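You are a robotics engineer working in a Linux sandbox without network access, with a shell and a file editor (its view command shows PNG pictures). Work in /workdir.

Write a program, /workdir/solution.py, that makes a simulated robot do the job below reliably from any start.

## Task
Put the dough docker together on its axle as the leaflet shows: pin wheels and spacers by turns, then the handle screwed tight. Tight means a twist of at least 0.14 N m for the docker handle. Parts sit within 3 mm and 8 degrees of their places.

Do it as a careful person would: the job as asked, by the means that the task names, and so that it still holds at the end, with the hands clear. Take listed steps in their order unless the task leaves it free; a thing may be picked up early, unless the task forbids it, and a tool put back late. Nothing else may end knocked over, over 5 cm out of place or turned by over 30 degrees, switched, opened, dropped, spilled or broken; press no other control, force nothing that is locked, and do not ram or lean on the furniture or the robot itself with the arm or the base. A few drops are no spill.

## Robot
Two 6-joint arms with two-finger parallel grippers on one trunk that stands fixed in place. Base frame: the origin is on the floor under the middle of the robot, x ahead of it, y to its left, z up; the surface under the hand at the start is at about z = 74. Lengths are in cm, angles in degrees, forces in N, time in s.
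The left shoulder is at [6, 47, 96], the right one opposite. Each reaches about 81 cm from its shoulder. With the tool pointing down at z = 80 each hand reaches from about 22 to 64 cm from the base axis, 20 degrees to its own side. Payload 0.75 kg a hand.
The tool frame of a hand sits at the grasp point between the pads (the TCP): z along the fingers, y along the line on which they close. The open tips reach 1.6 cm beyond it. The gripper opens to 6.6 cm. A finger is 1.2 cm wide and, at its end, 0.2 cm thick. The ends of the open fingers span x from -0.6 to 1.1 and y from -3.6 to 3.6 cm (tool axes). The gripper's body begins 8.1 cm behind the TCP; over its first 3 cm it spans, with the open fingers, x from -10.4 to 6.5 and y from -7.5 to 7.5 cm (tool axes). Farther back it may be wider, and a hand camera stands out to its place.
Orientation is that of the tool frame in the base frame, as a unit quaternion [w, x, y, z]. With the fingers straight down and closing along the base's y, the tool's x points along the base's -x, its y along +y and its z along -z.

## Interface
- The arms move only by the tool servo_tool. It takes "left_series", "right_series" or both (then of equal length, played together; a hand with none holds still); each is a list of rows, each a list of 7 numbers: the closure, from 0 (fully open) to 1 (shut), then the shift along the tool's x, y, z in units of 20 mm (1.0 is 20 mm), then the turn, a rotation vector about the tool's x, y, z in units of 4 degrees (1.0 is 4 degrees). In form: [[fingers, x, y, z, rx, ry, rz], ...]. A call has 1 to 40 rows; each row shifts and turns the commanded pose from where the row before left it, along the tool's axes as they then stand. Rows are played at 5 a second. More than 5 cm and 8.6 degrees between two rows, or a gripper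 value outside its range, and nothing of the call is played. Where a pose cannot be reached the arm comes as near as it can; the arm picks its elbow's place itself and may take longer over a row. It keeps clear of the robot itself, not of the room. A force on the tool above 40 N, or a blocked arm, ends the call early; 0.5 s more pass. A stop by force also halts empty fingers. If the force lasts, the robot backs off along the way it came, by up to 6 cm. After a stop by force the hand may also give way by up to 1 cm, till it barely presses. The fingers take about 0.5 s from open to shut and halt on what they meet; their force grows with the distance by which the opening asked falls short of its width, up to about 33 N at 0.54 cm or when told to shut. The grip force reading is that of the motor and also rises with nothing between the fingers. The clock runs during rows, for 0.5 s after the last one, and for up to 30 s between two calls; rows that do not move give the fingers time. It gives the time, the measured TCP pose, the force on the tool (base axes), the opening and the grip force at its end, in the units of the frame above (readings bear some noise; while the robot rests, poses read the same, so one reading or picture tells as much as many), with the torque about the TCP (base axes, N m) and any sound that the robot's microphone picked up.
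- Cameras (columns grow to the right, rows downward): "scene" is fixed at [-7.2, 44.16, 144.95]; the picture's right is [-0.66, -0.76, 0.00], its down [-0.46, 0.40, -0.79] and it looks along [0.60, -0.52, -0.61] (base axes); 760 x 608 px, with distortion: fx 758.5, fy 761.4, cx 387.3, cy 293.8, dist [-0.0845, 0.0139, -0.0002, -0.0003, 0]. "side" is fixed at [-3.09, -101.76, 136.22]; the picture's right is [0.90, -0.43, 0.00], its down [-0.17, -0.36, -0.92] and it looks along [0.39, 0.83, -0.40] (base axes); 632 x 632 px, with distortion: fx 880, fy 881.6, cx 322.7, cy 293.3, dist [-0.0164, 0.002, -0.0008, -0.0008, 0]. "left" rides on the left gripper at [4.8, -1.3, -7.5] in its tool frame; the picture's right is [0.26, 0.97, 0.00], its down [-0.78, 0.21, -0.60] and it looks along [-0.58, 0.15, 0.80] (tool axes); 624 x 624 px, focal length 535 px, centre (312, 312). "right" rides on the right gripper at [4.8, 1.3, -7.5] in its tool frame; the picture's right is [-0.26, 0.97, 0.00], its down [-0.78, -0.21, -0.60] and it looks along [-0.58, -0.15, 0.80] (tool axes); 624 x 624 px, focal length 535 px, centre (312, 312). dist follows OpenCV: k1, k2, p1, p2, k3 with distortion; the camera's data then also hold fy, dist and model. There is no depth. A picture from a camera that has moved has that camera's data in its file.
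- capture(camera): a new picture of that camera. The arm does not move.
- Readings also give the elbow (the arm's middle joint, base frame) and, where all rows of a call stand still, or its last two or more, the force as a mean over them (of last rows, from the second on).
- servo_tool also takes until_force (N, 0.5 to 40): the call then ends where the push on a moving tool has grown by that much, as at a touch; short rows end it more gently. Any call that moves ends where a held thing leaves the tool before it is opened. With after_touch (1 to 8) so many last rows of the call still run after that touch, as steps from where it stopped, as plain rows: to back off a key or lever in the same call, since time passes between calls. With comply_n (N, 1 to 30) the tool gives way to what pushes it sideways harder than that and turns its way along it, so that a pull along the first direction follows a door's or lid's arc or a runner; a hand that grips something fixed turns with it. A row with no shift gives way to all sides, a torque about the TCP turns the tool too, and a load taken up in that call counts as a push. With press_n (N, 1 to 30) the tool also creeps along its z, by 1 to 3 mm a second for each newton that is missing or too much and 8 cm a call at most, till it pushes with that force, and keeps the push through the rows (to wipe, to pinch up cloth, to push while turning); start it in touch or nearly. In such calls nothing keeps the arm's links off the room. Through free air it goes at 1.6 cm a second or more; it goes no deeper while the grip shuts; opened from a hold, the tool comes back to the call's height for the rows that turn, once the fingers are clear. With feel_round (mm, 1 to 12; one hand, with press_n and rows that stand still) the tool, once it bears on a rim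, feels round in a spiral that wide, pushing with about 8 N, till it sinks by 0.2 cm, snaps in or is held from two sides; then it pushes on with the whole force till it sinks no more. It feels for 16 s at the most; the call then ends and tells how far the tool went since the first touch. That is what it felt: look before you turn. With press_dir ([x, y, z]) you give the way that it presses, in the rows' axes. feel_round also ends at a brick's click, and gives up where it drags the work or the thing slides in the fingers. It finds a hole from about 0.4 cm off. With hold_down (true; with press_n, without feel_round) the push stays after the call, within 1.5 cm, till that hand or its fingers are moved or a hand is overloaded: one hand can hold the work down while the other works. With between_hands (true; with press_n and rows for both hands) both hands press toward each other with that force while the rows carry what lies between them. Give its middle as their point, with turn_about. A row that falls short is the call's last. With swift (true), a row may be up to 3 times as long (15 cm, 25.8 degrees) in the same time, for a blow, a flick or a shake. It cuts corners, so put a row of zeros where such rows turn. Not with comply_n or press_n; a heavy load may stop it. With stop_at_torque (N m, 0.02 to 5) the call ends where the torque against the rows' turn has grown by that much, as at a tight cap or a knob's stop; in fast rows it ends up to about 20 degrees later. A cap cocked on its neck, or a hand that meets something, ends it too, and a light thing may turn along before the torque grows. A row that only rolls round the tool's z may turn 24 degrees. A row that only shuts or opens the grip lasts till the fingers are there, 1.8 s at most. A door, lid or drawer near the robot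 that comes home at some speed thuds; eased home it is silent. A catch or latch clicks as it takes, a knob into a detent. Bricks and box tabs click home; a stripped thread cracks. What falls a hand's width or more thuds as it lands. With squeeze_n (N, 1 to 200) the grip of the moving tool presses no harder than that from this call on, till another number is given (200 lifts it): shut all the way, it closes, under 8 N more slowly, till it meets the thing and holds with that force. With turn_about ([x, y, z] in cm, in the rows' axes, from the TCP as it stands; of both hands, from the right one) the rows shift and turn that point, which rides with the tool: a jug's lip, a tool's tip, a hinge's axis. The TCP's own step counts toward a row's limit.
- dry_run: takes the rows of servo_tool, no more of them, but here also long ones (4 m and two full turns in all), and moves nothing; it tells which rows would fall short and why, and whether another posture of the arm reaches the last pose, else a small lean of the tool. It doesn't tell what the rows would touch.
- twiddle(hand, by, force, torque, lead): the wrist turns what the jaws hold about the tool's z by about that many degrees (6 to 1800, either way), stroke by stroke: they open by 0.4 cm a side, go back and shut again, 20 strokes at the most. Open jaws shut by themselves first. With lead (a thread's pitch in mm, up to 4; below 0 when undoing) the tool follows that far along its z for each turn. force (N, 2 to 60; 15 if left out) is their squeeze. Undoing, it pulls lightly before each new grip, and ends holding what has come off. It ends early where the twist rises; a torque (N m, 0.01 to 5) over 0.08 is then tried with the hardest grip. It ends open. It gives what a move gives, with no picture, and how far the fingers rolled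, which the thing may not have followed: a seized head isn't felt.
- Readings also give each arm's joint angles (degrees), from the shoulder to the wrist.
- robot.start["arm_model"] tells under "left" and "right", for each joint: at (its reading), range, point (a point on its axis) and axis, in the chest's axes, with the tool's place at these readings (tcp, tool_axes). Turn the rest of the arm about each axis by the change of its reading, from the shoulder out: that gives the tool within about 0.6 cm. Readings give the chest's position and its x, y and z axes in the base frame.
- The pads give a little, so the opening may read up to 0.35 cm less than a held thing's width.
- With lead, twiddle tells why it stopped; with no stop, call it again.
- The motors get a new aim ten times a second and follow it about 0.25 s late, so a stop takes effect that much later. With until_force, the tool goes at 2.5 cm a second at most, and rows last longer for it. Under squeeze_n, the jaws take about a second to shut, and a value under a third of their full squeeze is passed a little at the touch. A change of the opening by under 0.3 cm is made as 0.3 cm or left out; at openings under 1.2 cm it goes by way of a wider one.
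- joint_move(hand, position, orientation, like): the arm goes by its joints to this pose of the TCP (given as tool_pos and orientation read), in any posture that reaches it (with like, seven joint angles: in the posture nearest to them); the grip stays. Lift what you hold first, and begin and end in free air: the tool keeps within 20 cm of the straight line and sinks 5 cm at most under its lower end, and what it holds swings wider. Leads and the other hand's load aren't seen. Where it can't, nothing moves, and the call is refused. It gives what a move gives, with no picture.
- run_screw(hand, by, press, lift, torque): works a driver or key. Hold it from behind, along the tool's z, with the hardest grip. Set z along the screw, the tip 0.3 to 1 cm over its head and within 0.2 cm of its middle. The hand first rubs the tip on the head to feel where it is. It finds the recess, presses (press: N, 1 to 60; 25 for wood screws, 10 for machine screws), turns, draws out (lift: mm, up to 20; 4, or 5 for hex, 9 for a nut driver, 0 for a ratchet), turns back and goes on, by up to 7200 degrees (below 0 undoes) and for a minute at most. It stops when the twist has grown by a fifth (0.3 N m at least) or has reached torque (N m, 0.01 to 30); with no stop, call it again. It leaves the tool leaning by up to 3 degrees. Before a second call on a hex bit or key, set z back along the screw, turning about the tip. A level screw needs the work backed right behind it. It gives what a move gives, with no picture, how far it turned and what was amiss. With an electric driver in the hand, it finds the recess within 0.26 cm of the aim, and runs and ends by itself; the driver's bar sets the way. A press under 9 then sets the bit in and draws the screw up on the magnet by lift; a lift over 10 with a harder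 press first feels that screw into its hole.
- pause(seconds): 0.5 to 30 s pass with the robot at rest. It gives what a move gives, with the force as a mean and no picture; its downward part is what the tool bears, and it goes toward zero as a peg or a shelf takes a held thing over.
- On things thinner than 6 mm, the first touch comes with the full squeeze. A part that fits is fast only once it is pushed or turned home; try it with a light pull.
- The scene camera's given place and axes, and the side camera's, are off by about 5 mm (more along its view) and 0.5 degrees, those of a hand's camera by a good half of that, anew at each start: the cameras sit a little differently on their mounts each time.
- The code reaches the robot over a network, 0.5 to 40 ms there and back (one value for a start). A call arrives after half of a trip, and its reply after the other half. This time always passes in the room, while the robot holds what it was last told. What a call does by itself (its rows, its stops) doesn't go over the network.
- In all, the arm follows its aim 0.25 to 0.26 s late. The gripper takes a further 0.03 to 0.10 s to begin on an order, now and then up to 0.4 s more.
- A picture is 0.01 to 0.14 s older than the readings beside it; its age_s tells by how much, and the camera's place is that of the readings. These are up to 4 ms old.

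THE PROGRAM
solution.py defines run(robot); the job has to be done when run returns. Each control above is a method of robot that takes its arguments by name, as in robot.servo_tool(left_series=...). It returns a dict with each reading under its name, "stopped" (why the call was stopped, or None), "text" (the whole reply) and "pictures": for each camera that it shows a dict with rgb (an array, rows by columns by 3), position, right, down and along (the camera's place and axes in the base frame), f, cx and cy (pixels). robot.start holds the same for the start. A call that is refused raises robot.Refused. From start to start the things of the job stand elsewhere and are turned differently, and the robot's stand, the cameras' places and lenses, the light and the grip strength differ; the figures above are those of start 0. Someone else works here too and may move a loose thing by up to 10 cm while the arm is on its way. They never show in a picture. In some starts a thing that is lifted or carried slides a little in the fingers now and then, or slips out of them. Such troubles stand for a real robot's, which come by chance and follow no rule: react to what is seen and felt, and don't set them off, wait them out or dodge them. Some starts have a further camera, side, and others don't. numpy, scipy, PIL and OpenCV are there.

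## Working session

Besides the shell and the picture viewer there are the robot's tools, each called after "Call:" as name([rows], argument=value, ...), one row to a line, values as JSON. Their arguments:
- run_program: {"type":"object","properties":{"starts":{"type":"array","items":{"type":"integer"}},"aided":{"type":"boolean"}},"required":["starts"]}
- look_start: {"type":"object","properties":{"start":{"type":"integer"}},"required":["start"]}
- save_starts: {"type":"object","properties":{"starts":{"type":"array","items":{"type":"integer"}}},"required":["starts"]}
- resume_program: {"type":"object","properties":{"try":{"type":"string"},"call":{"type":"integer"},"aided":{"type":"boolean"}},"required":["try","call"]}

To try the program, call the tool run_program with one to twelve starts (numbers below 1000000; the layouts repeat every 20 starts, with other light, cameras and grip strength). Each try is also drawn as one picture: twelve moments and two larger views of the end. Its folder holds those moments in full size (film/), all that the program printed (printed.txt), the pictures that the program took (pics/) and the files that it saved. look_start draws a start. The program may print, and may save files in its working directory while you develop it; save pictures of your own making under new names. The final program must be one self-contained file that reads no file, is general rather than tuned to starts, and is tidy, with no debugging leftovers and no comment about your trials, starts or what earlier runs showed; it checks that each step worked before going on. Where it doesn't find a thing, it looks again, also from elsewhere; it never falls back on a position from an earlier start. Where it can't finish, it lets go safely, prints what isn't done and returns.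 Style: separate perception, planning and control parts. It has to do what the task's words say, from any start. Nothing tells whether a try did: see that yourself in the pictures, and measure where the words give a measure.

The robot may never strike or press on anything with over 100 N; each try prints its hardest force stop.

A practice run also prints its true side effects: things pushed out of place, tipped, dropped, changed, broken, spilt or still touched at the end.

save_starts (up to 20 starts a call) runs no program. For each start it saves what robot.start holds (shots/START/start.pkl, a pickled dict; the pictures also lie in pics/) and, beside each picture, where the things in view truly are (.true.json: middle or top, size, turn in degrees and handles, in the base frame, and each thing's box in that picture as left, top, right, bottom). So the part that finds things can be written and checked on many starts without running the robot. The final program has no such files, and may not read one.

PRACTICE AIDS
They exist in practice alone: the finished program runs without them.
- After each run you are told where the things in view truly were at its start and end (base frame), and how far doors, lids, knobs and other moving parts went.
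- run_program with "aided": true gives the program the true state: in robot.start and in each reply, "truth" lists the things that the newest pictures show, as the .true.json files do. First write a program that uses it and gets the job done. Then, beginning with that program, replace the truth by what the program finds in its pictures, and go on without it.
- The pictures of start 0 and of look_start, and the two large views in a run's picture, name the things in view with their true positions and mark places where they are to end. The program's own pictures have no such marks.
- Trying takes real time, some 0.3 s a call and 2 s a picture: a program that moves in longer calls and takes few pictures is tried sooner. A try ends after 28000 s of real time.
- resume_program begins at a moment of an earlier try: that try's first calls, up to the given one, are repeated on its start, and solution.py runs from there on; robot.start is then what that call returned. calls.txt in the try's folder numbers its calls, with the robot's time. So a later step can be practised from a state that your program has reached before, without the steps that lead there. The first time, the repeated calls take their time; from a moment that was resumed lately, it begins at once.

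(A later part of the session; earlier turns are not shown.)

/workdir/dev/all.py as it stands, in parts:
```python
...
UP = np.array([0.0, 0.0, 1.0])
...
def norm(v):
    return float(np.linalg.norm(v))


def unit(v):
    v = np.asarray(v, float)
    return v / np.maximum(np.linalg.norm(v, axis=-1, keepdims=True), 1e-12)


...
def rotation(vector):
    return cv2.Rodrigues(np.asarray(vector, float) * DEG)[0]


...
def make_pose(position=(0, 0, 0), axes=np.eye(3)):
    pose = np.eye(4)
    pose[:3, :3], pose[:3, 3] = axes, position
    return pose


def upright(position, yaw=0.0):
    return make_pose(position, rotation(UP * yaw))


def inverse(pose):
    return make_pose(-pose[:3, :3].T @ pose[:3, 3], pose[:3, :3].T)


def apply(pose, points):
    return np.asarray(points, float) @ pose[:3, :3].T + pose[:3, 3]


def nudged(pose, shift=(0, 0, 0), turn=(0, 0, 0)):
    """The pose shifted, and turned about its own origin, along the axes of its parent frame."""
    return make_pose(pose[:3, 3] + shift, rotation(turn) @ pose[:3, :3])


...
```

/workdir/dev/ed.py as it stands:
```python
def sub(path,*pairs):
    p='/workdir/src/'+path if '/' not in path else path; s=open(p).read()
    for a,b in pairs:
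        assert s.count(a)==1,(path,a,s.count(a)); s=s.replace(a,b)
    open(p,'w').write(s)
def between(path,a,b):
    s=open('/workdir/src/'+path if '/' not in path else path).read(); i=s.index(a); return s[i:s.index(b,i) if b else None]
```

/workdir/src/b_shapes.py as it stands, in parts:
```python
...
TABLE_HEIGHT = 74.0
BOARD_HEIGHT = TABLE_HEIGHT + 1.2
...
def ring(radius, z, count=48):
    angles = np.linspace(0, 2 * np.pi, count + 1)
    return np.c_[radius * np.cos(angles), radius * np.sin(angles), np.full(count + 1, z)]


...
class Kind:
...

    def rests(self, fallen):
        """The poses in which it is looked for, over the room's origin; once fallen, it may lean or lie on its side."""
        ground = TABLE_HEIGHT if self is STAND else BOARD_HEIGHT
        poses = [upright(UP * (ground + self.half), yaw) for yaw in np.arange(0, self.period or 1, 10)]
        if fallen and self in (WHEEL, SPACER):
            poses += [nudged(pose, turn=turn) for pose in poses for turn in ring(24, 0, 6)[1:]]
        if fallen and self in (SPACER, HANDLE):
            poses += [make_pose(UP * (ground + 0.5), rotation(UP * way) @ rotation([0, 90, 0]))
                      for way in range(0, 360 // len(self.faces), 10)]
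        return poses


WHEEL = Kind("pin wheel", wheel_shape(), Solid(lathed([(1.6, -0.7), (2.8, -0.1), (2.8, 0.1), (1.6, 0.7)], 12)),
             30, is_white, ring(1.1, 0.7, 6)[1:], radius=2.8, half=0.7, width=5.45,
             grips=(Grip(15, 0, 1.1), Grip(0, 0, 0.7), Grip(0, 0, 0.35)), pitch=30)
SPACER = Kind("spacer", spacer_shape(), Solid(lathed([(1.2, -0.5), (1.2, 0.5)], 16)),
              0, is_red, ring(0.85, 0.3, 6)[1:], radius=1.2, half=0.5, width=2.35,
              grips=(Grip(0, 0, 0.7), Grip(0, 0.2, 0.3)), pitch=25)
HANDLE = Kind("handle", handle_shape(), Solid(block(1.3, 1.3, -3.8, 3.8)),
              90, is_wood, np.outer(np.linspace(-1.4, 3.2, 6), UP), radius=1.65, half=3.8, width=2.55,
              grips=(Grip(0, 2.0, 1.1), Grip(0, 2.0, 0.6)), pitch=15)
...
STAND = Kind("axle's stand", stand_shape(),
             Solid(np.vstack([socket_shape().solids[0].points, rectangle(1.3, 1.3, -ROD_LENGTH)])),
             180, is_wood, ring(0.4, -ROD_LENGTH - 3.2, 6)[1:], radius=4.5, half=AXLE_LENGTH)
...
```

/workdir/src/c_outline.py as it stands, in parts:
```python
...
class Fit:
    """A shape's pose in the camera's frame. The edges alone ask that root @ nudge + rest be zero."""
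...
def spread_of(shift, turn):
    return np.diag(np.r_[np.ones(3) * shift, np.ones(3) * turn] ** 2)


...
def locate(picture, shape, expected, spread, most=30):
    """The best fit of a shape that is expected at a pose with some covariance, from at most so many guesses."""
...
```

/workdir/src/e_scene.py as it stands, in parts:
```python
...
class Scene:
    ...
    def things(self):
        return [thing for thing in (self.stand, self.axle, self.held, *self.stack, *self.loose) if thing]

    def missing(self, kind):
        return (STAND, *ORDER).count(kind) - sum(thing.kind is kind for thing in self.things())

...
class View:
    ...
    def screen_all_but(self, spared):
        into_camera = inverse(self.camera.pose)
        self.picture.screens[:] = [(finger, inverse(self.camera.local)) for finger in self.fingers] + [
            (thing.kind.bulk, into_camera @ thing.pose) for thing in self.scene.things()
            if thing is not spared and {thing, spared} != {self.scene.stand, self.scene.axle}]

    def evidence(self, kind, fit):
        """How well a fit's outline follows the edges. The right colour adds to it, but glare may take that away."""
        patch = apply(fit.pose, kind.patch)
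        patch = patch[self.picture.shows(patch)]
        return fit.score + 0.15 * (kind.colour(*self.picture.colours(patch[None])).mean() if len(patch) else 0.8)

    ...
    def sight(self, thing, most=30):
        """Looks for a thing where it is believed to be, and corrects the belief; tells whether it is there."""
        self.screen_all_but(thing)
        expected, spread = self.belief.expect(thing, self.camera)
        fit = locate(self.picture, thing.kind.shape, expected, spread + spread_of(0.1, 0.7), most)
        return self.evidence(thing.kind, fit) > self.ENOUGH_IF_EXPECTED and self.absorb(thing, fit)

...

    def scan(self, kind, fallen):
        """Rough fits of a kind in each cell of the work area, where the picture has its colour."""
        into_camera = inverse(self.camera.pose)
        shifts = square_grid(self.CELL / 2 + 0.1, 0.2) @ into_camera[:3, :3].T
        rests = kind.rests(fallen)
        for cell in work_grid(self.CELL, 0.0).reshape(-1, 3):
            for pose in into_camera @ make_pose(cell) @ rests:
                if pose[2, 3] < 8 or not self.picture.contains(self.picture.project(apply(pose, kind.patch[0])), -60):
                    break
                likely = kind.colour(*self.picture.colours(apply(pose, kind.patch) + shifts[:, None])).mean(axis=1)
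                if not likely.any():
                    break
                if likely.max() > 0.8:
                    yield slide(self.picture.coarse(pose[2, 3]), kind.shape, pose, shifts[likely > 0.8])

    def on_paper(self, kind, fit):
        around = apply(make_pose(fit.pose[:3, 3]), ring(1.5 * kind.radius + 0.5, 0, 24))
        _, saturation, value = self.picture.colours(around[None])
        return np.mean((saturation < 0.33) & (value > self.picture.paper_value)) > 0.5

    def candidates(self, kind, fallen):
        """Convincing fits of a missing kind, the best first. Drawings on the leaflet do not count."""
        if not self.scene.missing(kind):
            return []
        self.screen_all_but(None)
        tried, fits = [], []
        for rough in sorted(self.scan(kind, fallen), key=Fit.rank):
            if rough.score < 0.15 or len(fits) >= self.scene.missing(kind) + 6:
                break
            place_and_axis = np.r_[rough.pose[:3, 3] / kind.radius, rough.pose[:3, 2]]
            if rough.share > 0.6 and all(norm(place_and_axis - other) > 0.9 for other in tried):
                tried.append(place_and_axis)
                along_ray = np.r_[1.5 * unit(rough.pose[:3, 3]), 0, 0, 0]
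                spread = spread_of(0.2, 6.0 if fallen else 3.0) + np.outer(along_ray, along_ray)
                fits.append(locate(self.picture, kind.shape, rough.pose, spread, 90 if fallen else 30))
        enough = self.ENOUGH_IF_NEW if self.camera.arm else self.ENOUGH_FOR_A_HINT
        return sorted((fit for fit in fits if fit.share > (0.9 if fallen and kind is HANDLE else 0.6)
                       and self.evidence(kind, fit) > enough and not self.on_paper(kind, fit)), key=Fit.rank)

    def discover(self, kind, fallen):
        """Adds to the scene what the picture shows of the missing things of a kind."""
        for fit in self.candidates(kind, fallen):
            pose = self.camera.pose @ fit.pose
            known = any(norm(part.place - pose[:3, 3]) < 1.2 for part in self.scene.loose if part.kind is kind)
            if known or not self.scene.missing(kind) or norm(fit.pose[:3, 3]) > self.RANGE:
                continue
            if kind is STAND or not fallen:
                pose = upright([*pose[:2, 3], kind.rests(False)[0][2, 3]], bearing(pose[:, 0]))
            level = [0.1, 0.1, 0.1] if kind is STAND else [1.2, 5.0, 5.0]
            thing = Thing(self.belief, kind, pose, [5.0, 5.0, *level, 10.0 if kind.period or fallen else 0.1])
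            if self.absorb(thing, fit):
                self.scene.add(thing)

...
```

```bash
cd /workdir && cat src/h_*.py dev/harness.py
```

```text
# ======================================================================================
# The job
# ======================================================================================


class Worker:
    """The skills of one arm with its camera. Each checks its own outcome and raises Trouble if it is wrong."""
    SQUEEZE = 20            # N
    HARDEST_SQUEEZE = 200
    TIGHT_TWIST = 0.35      # N m beyond the joints' friction: the 0.14 asked for and a margin for the rough reading

    def __init__(self, scene, arm):
        self.scene, self.arm, self.planner = scene, arm, Planner(scene, arm)

    def view(self):
        return self.scene.view(self.arm.name)

    def travel(self, joints):
        path = None if joints is None else self.planner.path(joints)
        if not path:
            raise Trouble("no clear way leads to a place")
        if not self.arm.follow(path, rest=2) or np.abs(joints - self.arm.joints).max() > 8:
            raise Trouble("the arm was held up on its way")

    def move(self, tool):
        self.travel(self.planner.reach(tool))

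    def park(self):
        if np.abs(self.arm.joints - Planner.PARKED).max() > 8:
            self.travel(Planner.PARKED)

    def lift(self, height):
        self.arm.glide(nudged(self.arm.tool, UP * height))

    def let_go(self, width=OPENING):
        """Opens the fingers so wide, draws them back and then opens them fully."""
        self.scene.held = None
        self.arm.open(width)
        for distance in (Planner.APPROACH, Planner.APPROACH / 2):
            if np.isfinite(strain(self.planner.reach(backed(self.arm.tool, distance)))):
                self.arm.glide(backed(self.arm.tool, distance))
                break
        if width < OPENING:
            self.arm.open()

    def view_load(self):
        """Finds anew how the held part sits in the fingers, since it may slide in them; returns the view."""
        part, view = self.scene.held, self.view()
        for spread, most in (([0.15, 0.08, 0.15, 2.0, 4.0, 2.0], 30), ([0.5, 0.15, 0.5, 6.0, 16.0, 6.0], 400)):
            part.put(part.local, spread, self.arm.hand)
            if view.sight(part, most):
                return view
        raise Trouble(f"the {part.kind.name} cannot be made out in the fingers")

    def close_on(self, kind, tool):
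        """Brings the fingers round a part from just behind the given pose, and shuts them."""
        self.arm.open(kind.opening)
        for distance, within in ((Planner.APPROACH / 2, 0.25), (0.0, 0.12)):
            if not self.arm.glide(backed(tool, distance)):
                raise Trouble(f"the fingers did not get round the {kind.name}")
            self.arm.settle(backed(tool, distance), within=within)
        self.arm.shut(self.SQUEEZE)
        if abs(self.arm.width - kind.width) > 0.45:
            raise Trouble(f"the fingers did not close squarely on the {kind.name}")

    def pick_up(self, part, grasp):
        """Takes a loose part with the tool at the pose grasp in the part's frame."""
        self.move(backed(part.pose @ grasp, Planner.APPROACH))
        if not self.view().sight(part):
            self.scene.lose(part)
            raise Trouble(f"the {part.kind.name} is no longer where it was")
        try:
            self.close_on(part.kind, part.pose @ grasp)
        except Trouble:
            self.planner.failed_grasps.append(part.pose @ grasp)
            self.scene.loose.remove(part)
            self.let_go(part.kind.opening)
            raise
        holds = [inverse(grasp) @ face for face in part.kind.faces]
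        self.scene.take(part, min(holds, key=lambda hold: hold[2, 2]), self.arm.hand)
        self.lift(Planner.LIFT)
        self.view_load()

    def put_down(self):
        """Sets the held part down on the bare table."""
        part = self.scene.held
        choice = self.planner.placing(part.kind, part.local)
        if not choice:
            raise Trouble(f"there is no place to set the {part.kind.name} down")
        self.move(nudged(choice.plan, UP * Planner.APPROACH))
        if self.arm.glide(nudged(choice.plan, UP * 0.3)):
            self.arm.settle(choice.plan, within=(0.6, 0.6, 0.12), tries=3)
        self.let_go(part.kind.opening)

    def free_hand(self):
        """Leaves the hand open and empty without letting anything fall."""
        if self.scene.held and self.arm.holding and not self.scene.threaded():
            self.put_down()
        elif self.arm.closure > 0:
            self.let_go()

    def line_up(self):
        """Brings the held part over the axle, looking at both; returns the spin to put it on with."""
        part = self.scene.held
        choice = self.planner.threading(part.kind, part.local)
        if not choice:
            raise Trouble(f"the {part.kind.name} sits too crookedly in the fingers")
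        self.scene.stir()
        seen = False
        for lookout in (self.planner.beside_tip, self.planner.over_tip):
            self.move(lookout(part, choice.plan))
            seen |= self.view_load().sight_axle()
        if not seen:
            raise Trouble("the axle cannot be made out")
        return choice.plan

    def try_threading(self, spin, aim):
        """Lowers the held part gently over the axle's tip; tells whether it went on, and lifts it again if not."""
        part, half = self.scene.held, self.scene.held.kind.half
        mouth = apply(part.local, -UP * half)
        entering = nudged(self.planner.on_axle(part.local, spin, half - 0.2), aim)
        self.arm.glide(nudged(entering, UP * 1.3))
        self.arm.settle(entering, mouth, (0.12, 0.12, 0.35), lift=0.9)
        self.arm.settle(entering, mouth, (0.06, 0.06, 0.15), lift=0.45)
        self.arm.sink(mouth, self.scene.axle.place[2] - 0.85)
        self.view_load()
        if self.scene.threaded():
            return True
        self.lift(Planner.HOVER)
        return False

    def mount(self):
        """Puts the held part on the axle and makes sure that it sits there."""
        part = self.scene.held
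        for aim in (np.zeros(3), np.zeros(3), *ring(0.17, 0, 5)[1:]):
            spin = self.line_up()
            if self.try_threading(spin, aim):
                break
        else:
            raise Trouble(f"the {part.kind.name} does not go on the axle")
        if part.kind is not HANDLE:
            self.arm.glide(self.planner.on_axle(part.local, spin, self.planner.release_height(part, spin)))
        spin = self.spin_of(part.local)
        self.let_go()
        self.scene.stir()
        if not self.view().sight_seated(part.kind, spin):
            raise Trouble(f"the {part.kind.name} does not show in its seat")

    def swing(self, hold, start, end, height, **options):
        """Takes the tool round the axle from one spin to another; tells whether nothing stopped it."""
        spins = np.linspace(start, end, int(abs(end - start) / 7.2) + 2)[1:]
        return self.arm.follow([self.arm.posture_for(self.planner.on_axle(hold, spin, height)) for spin in spins], rest=0, **options)

    def spin_of(self, hold):
        return bearing((inverse(self.scene.axle.pose) @ self.arm.tool @ hold)[:, 0])

    def tighten(self, hold, friction):
        """Turns on in small steps; tells whether the twist got high enough before the stroke's end."""
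        for _ in range(40):
            spin = self.spin_of(hold)
            if self.arm.torque[2] - friction > self.TIGHT_TWIST:
                return True
            if spin < -Planner.STROKE / 2 - 3 or abs(self.arm.width - HANDLE.width) > 0.45:
                break
            now, then = (self.arm.posture_for(self.planner.on_axle(hold, at, HANDLE_HOME)) for at in (spin, spin - 2.5))
            self.arm.step([(then - now) / 2] * 2)
        return False

    def screw(self, hold):
        """Screws the handle down stroke by stroke till it is tight."""
        handle, stroke = self.scene.stack[-1], Planner.STROKE
        height = np.clip(handle.local[2, 3], HANDLE_HOME, HANDLE_CAUGHT)
        start = wrap(bearing(handle.local[:, 0]) - heading_of(inverse(hold)), stroke)
        self.move(backed(self.planner.on_axle(hold, start, height), Planner.APPROACH))
        self.view().sight(handle)
        self.arm.glide(self.planner.on_axle(hold, start, height))
        friction, tight = [], False
        for _ in range(26):
            self.arm.settle(self.planner.on_axle(hold, start, height), within=0.25, tries=2)
            self.arm.shut(self.HARDEST_SQUEEZE)
            if abs(self.arm.width - HANDLE.width) > 0.45:
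                break
            height = max(height - THREAD_PITCH * (start + stroke / 2) / 360, HANDLE_HOME)
            free = self.swing(hold, start, -stroke / 2, height - 0.15, stop_at_torque=0.1)
            usual = np.median(friction) if friction else 0.1
            if free and (len(friction) < 3 or self.arm.torque[2] < usual + 0.1):
                friction.append(self.arm.torque[2])
            elif tight := self.tighten(hold, usual):
                break
            end = self.spin_of(hold)
            start = end + stroke
            self.arm.open(5.5)
            self.swing(hold, end, start, height)
        spin = self.spin_of(hold) + heading_of(inverse(hold))
        self.let_go()
        handle.put(upright(UP * height, spin), [0.1, 0.1, 0.3, 1.0, 1.0, 5.0], self.scene.axle)
        self.scene.stir()
        view = self.view()
        if not (view.sight(handle) and tight):
            raise Trouble("the handle did not get tight")
        view.sight_axle()
        if abs(handle.local[2, 3] - HANDLE_HOME) > 0.3:
            raise Trouble("the handle is tight but not down")


class Job:
    """Puts the parts on in their order, each with the arm that is better placed, and makes up for mishaps."""
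    TRIES = 7       # for each step

    def __init__(self, robot):
        belief = Belief()
        arms = {name: Arm(robot, name, belief) for name in HANDS}
        arms["left"].other, arms["right"].other = arms["right"], arms["left"]
        self.scene = Scene(robot, belief, arms)
        self.workers = [Worker(self.scene, arm) for arm in arms.values()]
        self.active = self.workers[-1]
        self.surveyed = self.tight = False
        self.tries = collections.Counter()

    @property
    def step(self):
        return len(self.scene.stack)

    def assign(self, plan_with):
        """Makes the worker with the cheapest plan the active one, after the other has got out of the way.

        Returns that plan, or None if neither has one.
        """
        choices = [(plan_with(worker.planner), worker) for worker in self.workers]
        best = cheapest(Choice(choice.cost + 0.5 * (worker is not self.active), (worker, choice.plan))
                        for choice, worker in choices if choice)
        if not best:
            return None
        self.activate(best.plan[0])
        return best.plan[1]

    def activate(self, worker):
        if worker is not self.active:
            self.active.park()
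            self.active = worker

    def look_at(self, place, distance, pitch=0):
        """A view of a place, from another side in each try; None if no hand's camera can get one."""
        turn = (0, 30, -30)[self.tries[self.step] % 3]
        tool = self.assign(lambda planner: planner.viewpoint(place, distance, pitch, turn))
        if tool is None:
            return None
        self.active.move(tool)
        return self.active.view()

    def leads(self, kinds, fallen):
        """Places to search: under the hand if something may have fallen, where the fixed cameras hint, then all."""
        near = np.r_[self.active.arm.tool[:2, 3], BOARD_HEIGHT]
        if fallen:
            yield near
        self.active.park()
        yield from self.scene.hints(kinds, fallen)
        yield from sorted(work_grid(20, BOARD_HEIGHT).reshape(-1, 3), key=lambda place: norm(place - near))

    def search(self, kinds=KINDS, fallen=False):
        """Looks round with the hands' cameras till no thing of these kinds is missing, or no place is left."""
        places = spaced(self.leads(kinds, fallen), 7)
        while any(map(self.scene.missing, kinds)) and (place := next(places, None)) is not None:
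            if view := self.look_at(np.r_[place[:2], BOARD_HEIGHT], 32):
                view.take_stock(fallen)

    def survey(self):
        """Finds all things, and lets each arm learn its errors from a look at the stand."""
        for worker in self.workers:
            worker.park()
        self.search([STAND])
        if not self.scene.stand:
            raise Trouble("the axle is nowhere to be seen")
        for worker in sorted(self.workers, key=lambda worker: worker is not self.active):
            if choice := worker.planner.viewpoint(self.scene.stand.place - UP * ROD_LENGTH, 30, 15):
                self.activate(worker)
                worker.move(choice.plan)
                worker.view().take_stock()
        self.search()
        self.surveyed = True

    def fetch(self, kind, plan_grasp):
        """Has the part of a kind that is easiest to take looked at and picked up; tells whether there is one."""
        def easiest(planner):
            grasps = [(plan_grasp(planner, part), part) for part in self.scene.loose if part.kind is kind]
            return cheapest(Choice(grasp.cost, part) for grasp, part in grasps if grasp)
        if not (part := self.assign(easiest)):
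            return False
        worker, known = self.active, len(self.scene.loose)
        if choice := worker.planner.viewpoint(part.place, 21, 15):
            worker.move(choice.plan)
            worker.view().take_stock()
        if part not in self.scene.loose or len(self.scene.loose) < known:
            raise Trouble("things are no longer where they were")
        if not (grasp := plan_grasp(worker.planner, part)):
            raise Trouble(f"the {kind.name} is harder to get at than it seemed")
        worker.pick_up(part, grasp.plan)
        return True

    def add(self, kind):
        """Puts a part of this kind on the axle. One that lies badly is first set down properly."""
        if not self.fetch(kind, Planner.pick):
            if not any(part.kind is kind for part in self.scene.loose):
                raise Trouble(f"the next {kind.name} is nowhere to be seen")
            if not self.fetch(kind, Planner.rescue):
                raise Trouble(f"no hand can get at the next {kind.name}")
            self.active.put_down()
            raise Trouble(f"the {kind.name} had to be set down for a better grip")
        self.active.mount()

    def advance(self):
        """Takes the next step."""
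        if not self.surveyed:
            self.survey()
        elif self.step < len(ORDER):
            self.add(ORDER[self.step])
        elif (hold := self.assign(Planner.screwing)) is None:
            raise Trouble("no hand can turn the handle")
        else:
            self.active.screw(hold)
            self.tight = True

    def recover(self):
        """Frees the hand after a mishap, and finds out where things are now."""
        self.active.free_hand()
        if not self.surveyed:
            return
        del self.scene.stack[len(ORDER) - 1:]       # a handle that is not tight may have turned or come off
        self.scene.stir()
        kind = ORDER[self.step]
        if self.scene.missing(kind):
            if view := self.look_at(apply(self.scene.axle.pose, UP * self.scene.seat(kind)), 20, 25):
                view.sight_seated(kind)
        self.search(fallen=True)

    def carry_out(self):
        """Works till the handle is tight; raises the last Trouble of a step that keeps failing."""
        upset = False
        while not self.tight:
            try:
                if upset:
                    self.recover()
                self.advance()
                upset = False
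            except Trouble as trouble:
                upset = True
                self.tries[self.step] += 1
                if self.tries[self.step] >= self.TRIES:
                    raise
                print(f"Trying again, as {trouble}.")

    def withdraw(self):
        self.active.free_hand()
        self.active.park()

    def outcome(self):
        if self.tight:
            return "The dough docker is put together and its handle is tight."
        steps = [f"putting on a {kind.name}" for kind in ORDER[self.step:]] + ["screwing the handle tight"]
        return f"Not done: {', '.join(steps)}."


def run(robot):
    job = Job(robot)
    for stage, failure in ((job.carry_out, "Giving up"), (job.withdraw, "The hand stays where it is")):
        try:
            stage()
        except Trouble as trouble:
            print(f"{failure}, as {trouble}.")
    print(job.outcome())


# ---- development harness (logging only) ----
import pickle,time,traceback,builtins
np.set_printoptions(precision=2,suppress=True,linewidth=220)
_TN={'pin wheel':'pin wheel','spacer':'spacer','handle':'docker handle',"axle's stand":'docker axle','axle':'docker axle'}
class _H: n=0; pics=[]; calls=[]; f=None; truth=[]; job=None; t0=time.time(); last=None
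def _log(*a): builtins.print(_H.n,*a,file=_H.f,flush=True)
def print(*a): _log('PRINT',*a); builtins.print(_H.n,*a)
class _Spy:
    def __init__(s,r): s.r=r; s.start=r.start; s.Refused=r.Refused
    def __getattr__(s,name):
        def f(**a):
            r=getattr(s.r,name)(**a); _H.n+=1; _H.calls.append((name,a,{k:v for k,v in r.items() if k!='pictures'}))
            if name=='capture':
                d=dict(r['pictures'][a['camera']]); d.pop('rgb'); _H.pics.append(dict(n=_H.n,cam=a['camera'],data=d,fits=[])); _H.truth=r.get('truth') or []
            else:
                _H.time=r['time']; extra=[l for l in r['text'].split('\n') if not l.startswith(('time:','left_','right_','chest','left joints','right joints'))]
                if extra: _log('  !!',extra)
            return r
        return f
def _wrap(cls,name,after=None,before=None):
    o=getattr(cls,name)
    def w(s,*a,**k):
        n=_H.n
        if before: before(s,*a,**k)
        r=o(s,*a,**k)
        if after: after(s,r,n,*a,**k)
        return r
    setattr(cls,name,w)
def _true(t):
    c=[e for e in _H.truth if e['name']==_TN[t.kind.name]]
    if not c: return ''
    e=min(c,key=lambda e:norm(e['centre']-t.place)); return f"TRUE {e['centre']} {e['yaw']} {e['tilt']}"
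def _conv(s,r,n,kind,fit): _H.last=fit; _H.ev=r; _H.pics[-1]['fits'].append((kind.name,fit.pose,fit.score,bool(r>.62)))
def _desc(t): return f"{t.place} lean {lean(t.pose):.1f} yaw {bearing(t.pose[:,0]):.1f}"
_wrap(View,'evidence',_conv)
_wrap(View,'__init__',lambda s,r,n,*a:_H.pics[-1].update(pose=s.camera.pose,mount=s.camera.local,width=s.camera.arm.width if s.camera.arm else None))
_wrap(View,'sight',lambda s,r,n,t,most=30:_log('   see' if r else '   NOT',_H.pics[-1]['cam'],t.kind.name,'held' if t is s.scene.held else 'loose' if t in s.scene.loose else 'fixed','%.2f sh %.2f ev %.2f'%(_H.last.score,_H.last.share,_H.ev),_desc(t),_true(t)))
_wrap(View,'candidates',lambda s,r,n,k,tp:r and _log('   cand',_H.pics[-1]['cam'],k.name,tp,[round(f.score,2) for f in r]))
_wrap(Scene,'add',lambda s,r,n,t:_log('   add',t.kind.name,_desc(t),_true(t)))
_wrap(Arm,'settle',lambda s,r,n,goal,*a,**k:_log('   settle',_H.n-n,r,difference(s.tool,goal)))
_wrap(Arm,'glide',lambda s,r,n,goal,*a,**k:_log('   glide',r,difference(s.tool,goal),'F',s.force,'w',s.width))
_wrap(Arm,'sink',lambda s,r,n,pt,lv,*a:_log('   sink',_H.n-n,apply(s.tool,pt)-_H.job.scene.axle.place,'F',s.force),lambda s,pt,lv,*a:_log('   from',apply(s.tool,pt)-_H.job.scene.axle.place,'F',s.force))
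_wrap(Arm,'shut',lambda s,r,n,*a:_log('   shut',s.width))
_wrap(Planner,'path',lambda s,r,n,g:_log('   path',s.arm.name,None if r is None else [s.hand.posture(q)[0][:3,3].round().astype(int).tolist() for q in r],g.round()))
_wrap(Worker,'pick_up',None,lambda s,p,g:_log('PICK',s.arm.name,p.kind.name,_desc(p),'pitch %.0f'%(180-lean(g)),'turn %.0f'%wrap(heading_of(p.pose@g)-s.planner.outward(p.place)),'tool %.0f'%(180-lean(p.pose@g)),'tcp',g[:3,3],'real %.0f'%(time.time()-_H.t0)))
_wrap(Worker,'put_down',lambda s,r,n:_log('PUTDOWN',s.arm.tool[:3,3],'tool %.0f'%(180-lean(s.arm.tool))))
_wrap(Worker,'try_threading',lambda s,r,n,spin,aim:_log('THREAD',s.scene.held.kind.name,r,aim,apply(inverse(s.scene.axle.pose)@s.scene.held.pose,-UP*s.scene.held.kind.half)))
_wrap(Worker,'swing',lambda s,r,n,hold,a,b,h,**k:k and _log('  stroke',r,'%.1f %.1f'%(a,s.spin_of(hold)),'T',s.arm.torque,'F',s.arm.force,s.arm.width))
_wrap(Worker,'tighten',lambda s,r,n,hold,fr:_log('TIGHTEN',r,'friction %.2f'%fr,[c[2][s.arm.name+'_ft_torque'][2] for c in _H.calls[n:]],'%.1f'%s.spin_of(hold)))
_wrap(Job,'__init__',lambda s,r,n,*a:setattr(_H,'job',s))
_run=run
def run(robot):
    _H.f=open('log.txt','w'); c0=time.process_time()
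    try: _run(_Spy(robot))
    except Exception: _log(traceback.format_exc()); raise
    finally:
        _log('END robot time',getattr(_H,'time',0),'real %.0f cpu %.0f'%(time.time()-_H.t0,time.process_time()-c0),'pics',len(_H.pics))
        pickle.dump(dict(start=robot.start,pics=_H.pics,calls=_H.calls),open('log.pkl','wb'))
```

```bash
cd /workdir/dev && ls && cat lib.py t1.py t2.py y2.py ed.py show.py rep.sh
```

```text
a2.py
a3.py
a3b.py
all.py
base.py
c1.py
c2.py
e1.py
e2.py
e3.py
e4.py
ed.py
f1.py
f2.py
g1.py
g2.py
g3.py
g4.py
h1.py
h2.py
harness.py
j1.py
j2.py
k1.py
lib.py
m.png
m_left0.png
m_left1.png
m_right0.png
m_right1.png
m_scene0.png
m_scene1.png
m_side0.png
m_side1.png
mk.sh
mos.py
o1.txt
o2.txt
obs.pkl
ov.py
p1.py
p2.py
rep.sh
s1.py
s2.py
s3.py
s4.py
show.py
slides.py
src_v0
src_v1
summ.py
t1.py
t2.py
t3.py
truth.py
vis.py
x1.py
x2.py
x3.py
x4.py
x5.py
x_common.py
y1.py
y2.py
y3.py
yaws.py
z.png
z.py
import glob,pickle,sys,time
sys.path.insert(0,'/workdir/dev')
exec(compile(''.join(open(f).read() for f in sorted(glob.glob('/workdir/src/*.py'))),'/workdir/dev/all.py','exec'))
open('/workdir/dev/all.py','w').write(''.join(open(f).read() for f in sorted(glob.glob('/workdir/src/*.py'))))
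from truth import truth
from mos import mosaic
np.set_printoptions(precision=2,suppress=True,linewidth=220)
from scipy.spatial.transform import Rotation as Rot
def toolpose(r,h):
    q=r[h+'_orientation']; return make_pose(r[h+'_tool_pos'],Rot.from_quat([*q[1:],q[0]]).as_matrix())
def draw(pic,items,k=2,crop=True,pad=25):
    im=cv2.resize(pic.rgb.astype(np.uint8),None,fx=k,fy=k,interpolation=cv2.INTER_CUBIC); P=[]
    for sh,pose in items:
        o=Outline(pic,sh,pose)
        if len(o.points)==0: continue
        at,n=o.pixels(pose); a=o.agreement(pose)[0]; P.append(at)
        for p,s,nn in zip(at,a,n):
            q=((p+.5)*k-.5); cv2.circle(im,tuple(np.round(q*16).astype(int)),14,(0,255,0) if s>.4 else (0,0,255),-1,cv2.LINE_AA,4)
    if crop and P:
        P=np.vstack(P); c=(P.min(0)+P.max(0))/2; r=(P.max(0)-P.min(0)).max()/2+pad; lo=np.maximum(c-r,0)*k; hi=(c+r)*k
        im=im[int(lo[1]):int(hi[1]),int(lo[0]):int(hi[0])]
    return np.ascontiguousarray(im)

class Fake:
    Refused=RuntimeError
    def __init__(s,st): s.start=st
    def capture(s,camera): return s.start
def world(s):
    st=pickle.load(open(f'/workdir/shots/{s}/start.pkl','rb')) if isinstance(s,int) else s
    r=Fake(st); b=Belief(); arms={h:Arm(r,h,b) for h in HANDS}; arms['left'].other=arms['right']; arms['right'].other=arms['left']
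    return Scene(r,b,arms),arms
TN={'pin wheel':'pin wheel','spacer':'spacer','handle':'docker handle',"axle's stand":'docker axle','axle':'docker axle'}

def runpics(run):
    """log + list of pics with rgb loaded lazily via p['file']"""
    d=f'/workdir/runs/{run}'; L=pickle.load(open(d+'/log.pkl','rb'))
    F=[f for f in sorted(glob.glob(d+'/pics/*.png'),key=lambda f:int(f.split('/')[-1].split('_')[0])) if '/000_' not in f]
    assert len(F)==len(L['pics']),(len(F),len(L['pics']))
    for p,f in zip(L['pics'],F): p['file']=f; p['truth']=L['calls'][p['n']-1][2].get('truth')
    return L,{p['n']:p for p in L['pics']}
def picof(p): return Picture.of(dict(p['data'],rgb=cv2.imread(p['file'])[...,::-1].copy()))
# fallen-part discovery on recorded pictures
from lib import *
import multiprocessing as mp
cv2.setNumThreads(1)
def one(a):
    run,n=a; L,P=runpics(run); p=P[n]; sc,arms=world(L['start']); cam=sc.cameras[p['cam']]; out=[]
    if cam.arm:
        cam.arm.read([c[2] for c in L['calls'][:n] if c[0]!='capture'][-1]); cam.put(p['mount'],np.zeros(6),cam.arm.hand)
        cam.pose_at=lambda v:p['pose']
    v=View(sc,cam,picof(p))
    for k in (SPACER,HANDLE):
        t0=time.time(); T=[t for t in p['truth'] if t['name']==TN[k.name] and t['centre'][2]>70]; used=[]; o=[]
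        for f in v.candidates(k,True):
            W=cam.pose@f.pose; t=min(T,key=lambda t:norm(t['centre']-W[:3,3]),default=None); e=norm(t['centre']-W[:3,3]) if t else 99
            if e<(1.3+f.pose[2,3]**2/1500 if cam.arm else 4):
                dup=t in used; used.append(t)
                if t['tilt']>3 or dup or abs(t['foot_top_z'][0]-76)>.1 or lean(W)>8: o.append(f"{'dup' if dup else ''}[{v.evidence(k,f):.2f} e{e:.1f} {lean(W):.0f}/{t['tilt']}]")
            else: o.append(f"FALSE {v.evidence(k,f):.2f}")
        v.screen_all_but(None)
        for t in T:
            c=inverse(cam.pose)@make_pose(t['centre'])
            if t not in used and t['tilt']>3 and Outline(v.picture,k.shape,c).share>.8: o.append(f"MISS({t['tilt']},d{c[2,3]:.0f})")
        out.append(f"{k.name[0]} {time.time()-t0:.0f}s "+' '.join(o))
    return f"{run[-3:]} {n} {p['cam']} "+' | '.join(out)
J=[('016_start120',n) for n in (25,43,45,140,142,41,148)]+[('016_start124',n) for n in (43,45,111,113,129,131,127)]+[('016_start137',n) for n in (147,149,145)]
for l in mp.Pool(2).imap(one,J): print(l,flush=True)
from lib import *
ims=[]
for run,n in (('016_start120',43),('016_start120',45),('016_start124',43),('016_start124',129)):
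    L,P=runpics(run); p=P[n]; sc,arms=world(L['start']); cam=sc.cameras[p['cam']]
    cam.arm.read([c[2] for c in L['calls'][:n] if c[0]!='capture'][-1]); cam.put(p['mount'],np.zeros(6),cam.arm.hand); cam.pose_at=lambda v:p['pose']
    v=View(sc,cam,picof(p))
    for f in v.candidates(HANDLE,True)[:2]:
        W=cam.pose@f.pose; print(n,round(f.score,2),round(v.evidence(HANDLE,f),2),W[:3,3],W[:3,2]); ims.append(draw(v.picture,[(HANDLE.shape,f.pose)]))
mosaic(ims,'m.png',4,300)
def _run(robot):
    job=Job(robot); job.survey(); sc=job.scene; rng=np.random.default_rng(int(abs(robot.start['right_tool_pos'][1])*100))
    for kind in (SPACER,HANDLE,WHEEL,SPACER,WHEEL,SPACER,WHEEL,SPACER):
        try:
            w=job.fetch(kind); part=sc.held
            ch=w.planner.threading(kind,part.local); path=[w.arm.joints]+w.planner.path(w.planner.reach(w.planner.lookouts(part,ch.plan)[0]))
            f=rng.uniform(.1,1)*(len(path)-1); i=int(f); q=path[i]+(f-i)*(path[i+1]-path[i]); 
            call=w.arm.call
            def c2(control,**a):
                for r in a[w.arm.name+'_series'][-2:]: r[0]=0.0
                return call(control,**a)
            w.arm.call=c2; w.arm.follow(path[1:i+1]+[q],rest=0); del w.arm.call
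            at=w.arm.tool[:3,3]; w.arm.open(); sc.held=None; robot.pause(seconds=3)
            before=[t['centre'] for t in robot.start['truth']]+getattr(_H,'old',[])
            sc.view('scene'); new=[t for t in _H.truth if t['name']==_TN[kind.name] and min(norm(np.array(t['centre'])-b) for b in before)>.7]
            print('DROP',kind.name,at,[(t['centre'],t['tilt']) for t in new]); _H.old=getattr(_H,'old',[])+[t['centre'] for t in new]
            for t in new:
                if t['centre'][2]>70:
                    job.look_at(np.array(t['centre'])+[*rng.uniform(-6,6,2),0],32); job.look_at(np.array(t['centre']),21,15)
            Scene.missing=lambda s,k:0
        except Trouble as e:
            print('trouble',e); job.active.let_go()
    for w in job.workers: w.park()
    for c in sc.cameras:
        if c not in HANDS: sc.view(c)
def sub(path,*pairs):
    p='/workdir/src/'+path if '/' not in path else path; s=open(p).read()
    for a,b in pairs:
        assert s.count(a)==1,(path,a,s.count(a)); s=s.replace(a,b)
    open(p,'w').write(s)
def between(path,a,b):
    s=open('/workdir/src/'+path if '/' not in path else path).read(); i=s.index(a); return s[i:s.index(b,i) if b else None]
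from lib import *
K={k.name:k for k in(WHEEL,SPACER,HANDLE,AXLE,STAND)}; ims=[]
for a in sys.argv[3:]:
    run,ns=a.split(':'); L,P=runpics(run.replace('_','_start'))
    for n in eval(ns+','):
        p=P[abs(n)]; ims.append(draw(picof(p),[(K[f[0]].shape,f[1]) for f in p['fits']],crop=n>0))
mosaic(ims,'/workdir/dev/m.png',int(sys.argv[1]),int(sys.argv[2]))
for r in /workdir/runs/$1*; do echo "== ${r##*/}"; grep -E "NOT (left|right)|!!|PRINT|THREAD.*False|TIGHTEN|END|Error" $r/log.txt | grep -v -e "torque grew" -e "is put together" | cut -c1-${2:-170}; done
```

```bash
cd /workdir/dev && ls -lt | head -12; cat t3.py y3.py; ls ../runs | tail -5
```

```text
total 23832
-rw-r--r-- 1 agent agent  667015 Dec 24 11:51 m.png
-rw-r--r-- 1 agent agent   87070 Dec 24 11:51 all.py
-rw-r--r-- 1 agent agent    1669 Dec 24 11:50 t1.py
-rw-r--r-- 1 agent agent     775 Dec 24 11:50 t3.py
-rw-r--r-- 1 agent agent     604 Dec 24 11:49 t2.py
-rw-r--r-- 1 agent agent    4418 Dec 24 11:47 harness.py
-rw-r--r-- 1 agent agent     357 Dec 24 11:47 ed.py
drwxr-xr-x 2 agent agent    4096 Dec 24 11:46 src_v1
-rw-r--r-- 1 agent agent     360 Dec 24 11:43 show.py
-rw-r--r-- 1 agent agent    2337 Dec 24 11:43 lib.py
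-rw-r--r-- 1 agent agent    1603 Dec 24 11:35 y2.py
from lib import *
D=[]
for r in ('014_start100','014_start102','014_start107','014_start108','014_start110','014_start111','014_start113'):
    L,P=runpics(r)
    for p in P.values():
        for f in p['fits']:
            if f[0]=='handle' and f[3] and f[1][2,3]<22: D.append((picof(p),f[1],p)); 
for pic,pose,p in D: pic.screens[:]=[(f,inverse(p['mount'])) for f in finger_solids(p['width'])]
D=D[:45]; print(len(D))
def test(zb=-2.2,rn=1.2,rr=.45,zn=-3.8):
    sh=Shape([Solid(rounded_block(1.3,zb,3.8,rr)),Solid(lathed([(rn,zn),(rn,zb)]))])
    return round(np.mean([refine(pic,sh,pose,pose,spread_of(.3,3),(4,2.5,2)).score for pic,pose,p in D]),3)
for zb in (-2.05,-2.0,-1.95):
    print(zb,[(rn,rr,float(test(zb,rn,rr))) for rn in (1.15,1.2,1.25) for rr in (.5,.55)])
def _run(robot):
    for i in range(8):
        for c in ('right','scene') if i<4 else ('scene',):
            r=robot.capture(camera=c); builtins.print(i,c,[(t['centre'],t['tilt']) for t in r['truth'] if t['name']=='spacer'])
        builtins.print(robot.pause(seconds=0.5)['text'][-60:])
016_start127
016_start134
016_start135
016_start137
016_start139
```

```bash
cd /workdir/dev && export OMP_NUM_THREADS=1 OPENBLAS_NUM_THREADS=1 && python3 - <<'E'
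from ed import *
sub('b_shapes.py',(between('b_shapes.py','    def rests(self, fallen):','WHEEL = Kind('),'''    def rests(self, tipped):
        """The poses in which it is looked for, over the room's origin: upright, or leaning and lying after a fall."""
        ground = TABLE_HEIGHT if self is STAND else BOARD_HEIGHT
        standing = [upright(UP * (ground + self.half), yaw) for yaw in np.arange(0, self.period or 1, 10)]
        if not tipped:
            return standing
        leaning = [nudged(pose, turn=turn) for pose in standing for turn in ring(24, 0, 6)[1:]]
        lying = [make_pose(UP * (ground + 0.5), rotation(UP * way) @ rotation([0, 90, 0]))
                 for way in range(0, 360 // len(self.faces), 10)]
        return {STAND: [], WHEEL: leaning, SPACER: leaning + lying, HANDLE: lying}[self]


'''))
sub('e_scene.py',('def scan(self, kind, fallen):','def scan(self, kind, tipped):'),('rests = kind.rests(fallen)','rests = kind.rests(tipped)'),
('''            for pose in into_camera @ make_pose(cell) @ rests:
''','''            for rest in rests:
                pose = into_camera @ nudged(rest, cell)
'''),
(between('e_scene.py','    def candidates(self, kind, fallen):','            if kind is STAND or not fallen:'),'''    def fits(self, kind, tipped):
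        """Fine fits from the best rough ones that differ from each other."""
        tried = []
        for rough in sorted(self.scan(kind, tipped), key=Fit.rank):
            if rough.score < 0.15 or len(tried) >= self.scene.missing(kind) + 6:
                break
            place_and_axis = np.r_[rough.pose[:3, 3] / kind.radius, rough.pose[:3, 2]]
            if rough.share > 0.6 and all(norm(place_and_axis - other) > 0.9 for other in tried):
                tried.append(place_and_axis)
                along_ray = np.r_[1.5 * unit(rough.pose[:3, 3]), 0, 0, 0]
                spread = spread_of(0.2, 6.0 if tipped else 3.0) + np.outer(along_ray, along_ray)
                fit = locate(self.picture, kind.shape, rough.pose, spread, 90 if tipped else 30)
                if fit.share > (0.9 if tipped and kind is HANDLE else 0.6):
                    yield fit

    def candidates(self, kind, fallen):
        """Convincing fits of a missing kind, one on each line of sight. Drawings on the leaflet do not count."""
        if not self.scene.missing(kind):
            return []
        self.screen_all_but(None)
        enough = self.ENOUGH_IF_NEW if self.camera.arm else self.ENOUGH_FOR_A_HINT
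        taken = [apply(inverse(self.camera.pose), thing.place) for thing in self.scene.things() if thing.kind is kind]
        found = []
        for fit in sorted((fit for tipped in {False, fallen} for fit in self.fits(kind, tipped)), key=Fit.rank):
            apart = all(norm(np.cross(unit(fit.pose[:3, 3]), place)) > kind.radius for place in taken)
            if apart and self.evidence(kind, fit) > enough and not self.on_paper(kind, fit):
                found.append(fit)
                taken.append(fit.pose[:3, 3])
        return found

    def discover(self, kind, fallen):
        """Adds to the scene what the picture shows of the missing things of a kind."""
        for fit in self.candidates(kind, fallen):
            if not self.scene.missing(kind) or norm(fit.pose[:3, 3]) > self.RANGE:
                continue
            pose = self.camera.pose @ fit.pose
'''))
E
time python3 t1.py
```

```text
120 25 right s 0s [0.99 e0.4 92/90] | h 3s 
120 43 right s 1s  | h 6s [1.11 e0.4 90/90] FALSE 0.94
120 45 right s 0s  | h 4s [1.13 e0.3 91/90] FALSE 0.93
120 140 left s 1s [1.06 e1.1 3/0] [1.06 e0.4 95/90] [1.02 e0.3 2/0] | h 6s [1.10 e0.3 89/90]
120 142 left s 1s [1.03 e0.2 95/90] [1.02 e0.1 1/0] | h 5s 
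120 41 scene s 1s [0.92 e1.4 94/90] | h 8s [1.05 e1.2 89/90] FALSE 0.64 FALSE 0.61
120 148 side s 1s [0.98 e0.5 1/0] [0.81 e0.6 89/90] | h 7s [0.86 e0.4 89/90] dup[0.70 e2.2 88/90] FALSE 0.69 FALSE 0.62 FALSE 0.61
124 43 right s 1s  | h 4s [0.93 e1.8 87/90] dup[0.76 e1.4 91/90]
124 45 right s 1s  | h 4s [1.05 e0.5 89/90]
124 111 left s 1s [1.09 e0.4 4/0] | h 6s [0.74 e0.6 90/90]
124 113 left s 1s [1.09 e0.4 1/0] [0.89 e0.5 26/0] | h 7s [0.90 e0.7 90/90] dup[0.76 e1.5 91/90]
124 129 right s 1s [1.04 e0.7 91/90] | h 3s [0.78 e0.6 90/90]
124 131 right s 1s [1.07 e0.6 91/90] | h 4s 
124 127 scene s 1s [0.97 e1.4 91/90] | h 9s [0.97 e1.2 91/90] FALSE 0.66 FALSE 0.63 FALSE 0.59 FALSE 0.60 FALSE 0.58
137 147 right s 0s  | h 5s 
137 149 right s 0s  | h 5s 
137 145 scene s 1s [0.96 e2.5 1/180] | h 7s [0.66 e2.4 89/90] FALSE 0.59 dup[0.58 e2.9 87/90] FALSE 0.57 FALSE 0.57
real	1m1.404s
user	1m53.141s
sys	0m0.511s
```

```bash
cd /workdir/dev && cat p2.py s3.py truth.py
```

```text
from lib import *
import cProfile
sc,arms=world(3); sc.view('scene').take_stock()
for a in arms.values():
    P=Planner(sc,a); t=time.time(); print(P.path(P.PARKED),time.time()-t); a.hand.joints=P.PARKED
for a in arms.values():
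    P=Planner(sc,a); t=time.time(); v=P.viewpoint(sc.stand.place-UP*12.6,30,15); print(v.cost,v.plan[:3,3],lean(v.plan),time.time()-t)
    for p in sc.loose[3:7]:
        t=time.time(); g=P.pick(p); print(p.kind.name,g and (round(g.cost,1),round(180-lean(g.plan))),round(time.time()-t,2))
from lib import *
import multiprocessing as mp
cv2.setNumThreads(1)
def one(s):
    t0=time.time(); sc,arms=world(s); T=truth(s); out=[]
    oc=View.candidates; cv=View.convincing; log=[]
    def conv(self,kind,fit):
        r=cv(self,kind,fit)
        p=(self.camera.pose@fit.pose)[:3,3]; e=min(norm(p[:2]-t['centre'][:2]) for t in T[TN[kind.name]])
        log.append((kind.name[:1],fit.score,e,r,self.on_paper(kind,fit),fit.share)); return r
    View.convincing=conv
    for c in sys.argv[1].split(','):
        if c in sc.cameras:
            log.clear(); sc.view(c).take_stock()
            out.append(c+' '+' '.join('%s[%.2f/%.2f]'%(k,min([l[1] for l in log if l[0]==k and l[2]<2.5],default=0),max([l[1] for l in log if l[0]==k and l[2]>=2.5 and not l[4] and l[5]>.6],default=0)) for k in 'apsh'))
    View.convincing=cv
    E=[min(norm(t.place[:2]-x['centre'][:2]) for x in T[TN[t.kind.name]]) for t in sc.things()]
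    return f"{s} miss {[sc.missing(k) for k in(STAND,WHEEL,SPACER,HANDLE)]} err {max(E):.1f} t {time.time()-t0:.0f} "+' | '.join(out)
for l in mp.Pool(2).imap(one,eval(sys.argv[2])): print(l,flush=True)
import json,glob,pickle,numpy as np
def truth(s):
    T={}
    for f in glob.glob(f'/workdir/shots/{s%20}/pics/*.true.json'):
        for t in json.load(open(f))['things']: T[(t['name'],tuple(t['centre']))]=t
    out={}
    for k in T: out.setdefault(k[0],[]).append(T[k])
    return out
if __name__=='__main__':
  np.set_printoptions(precision=0,suppress=True,linewidth=200)
  for s in range(20):
    T=truth(s); L=np.array([6,47]); R=np.array([6,-47])
    d=lambda n,S: np.array([np.linalg.norm(np.array(t['centre'][:2])-S) for t in T[n]]).round().astype(int)
    print(s,'axle L',d('docker axle',L),'R',d('docker axle',R),'| wheels L',d('pin wheel',L),'R',d('pin wheel',R),'| spacers R',d('spacer',R),'handle R',d('docker handle',R))
```

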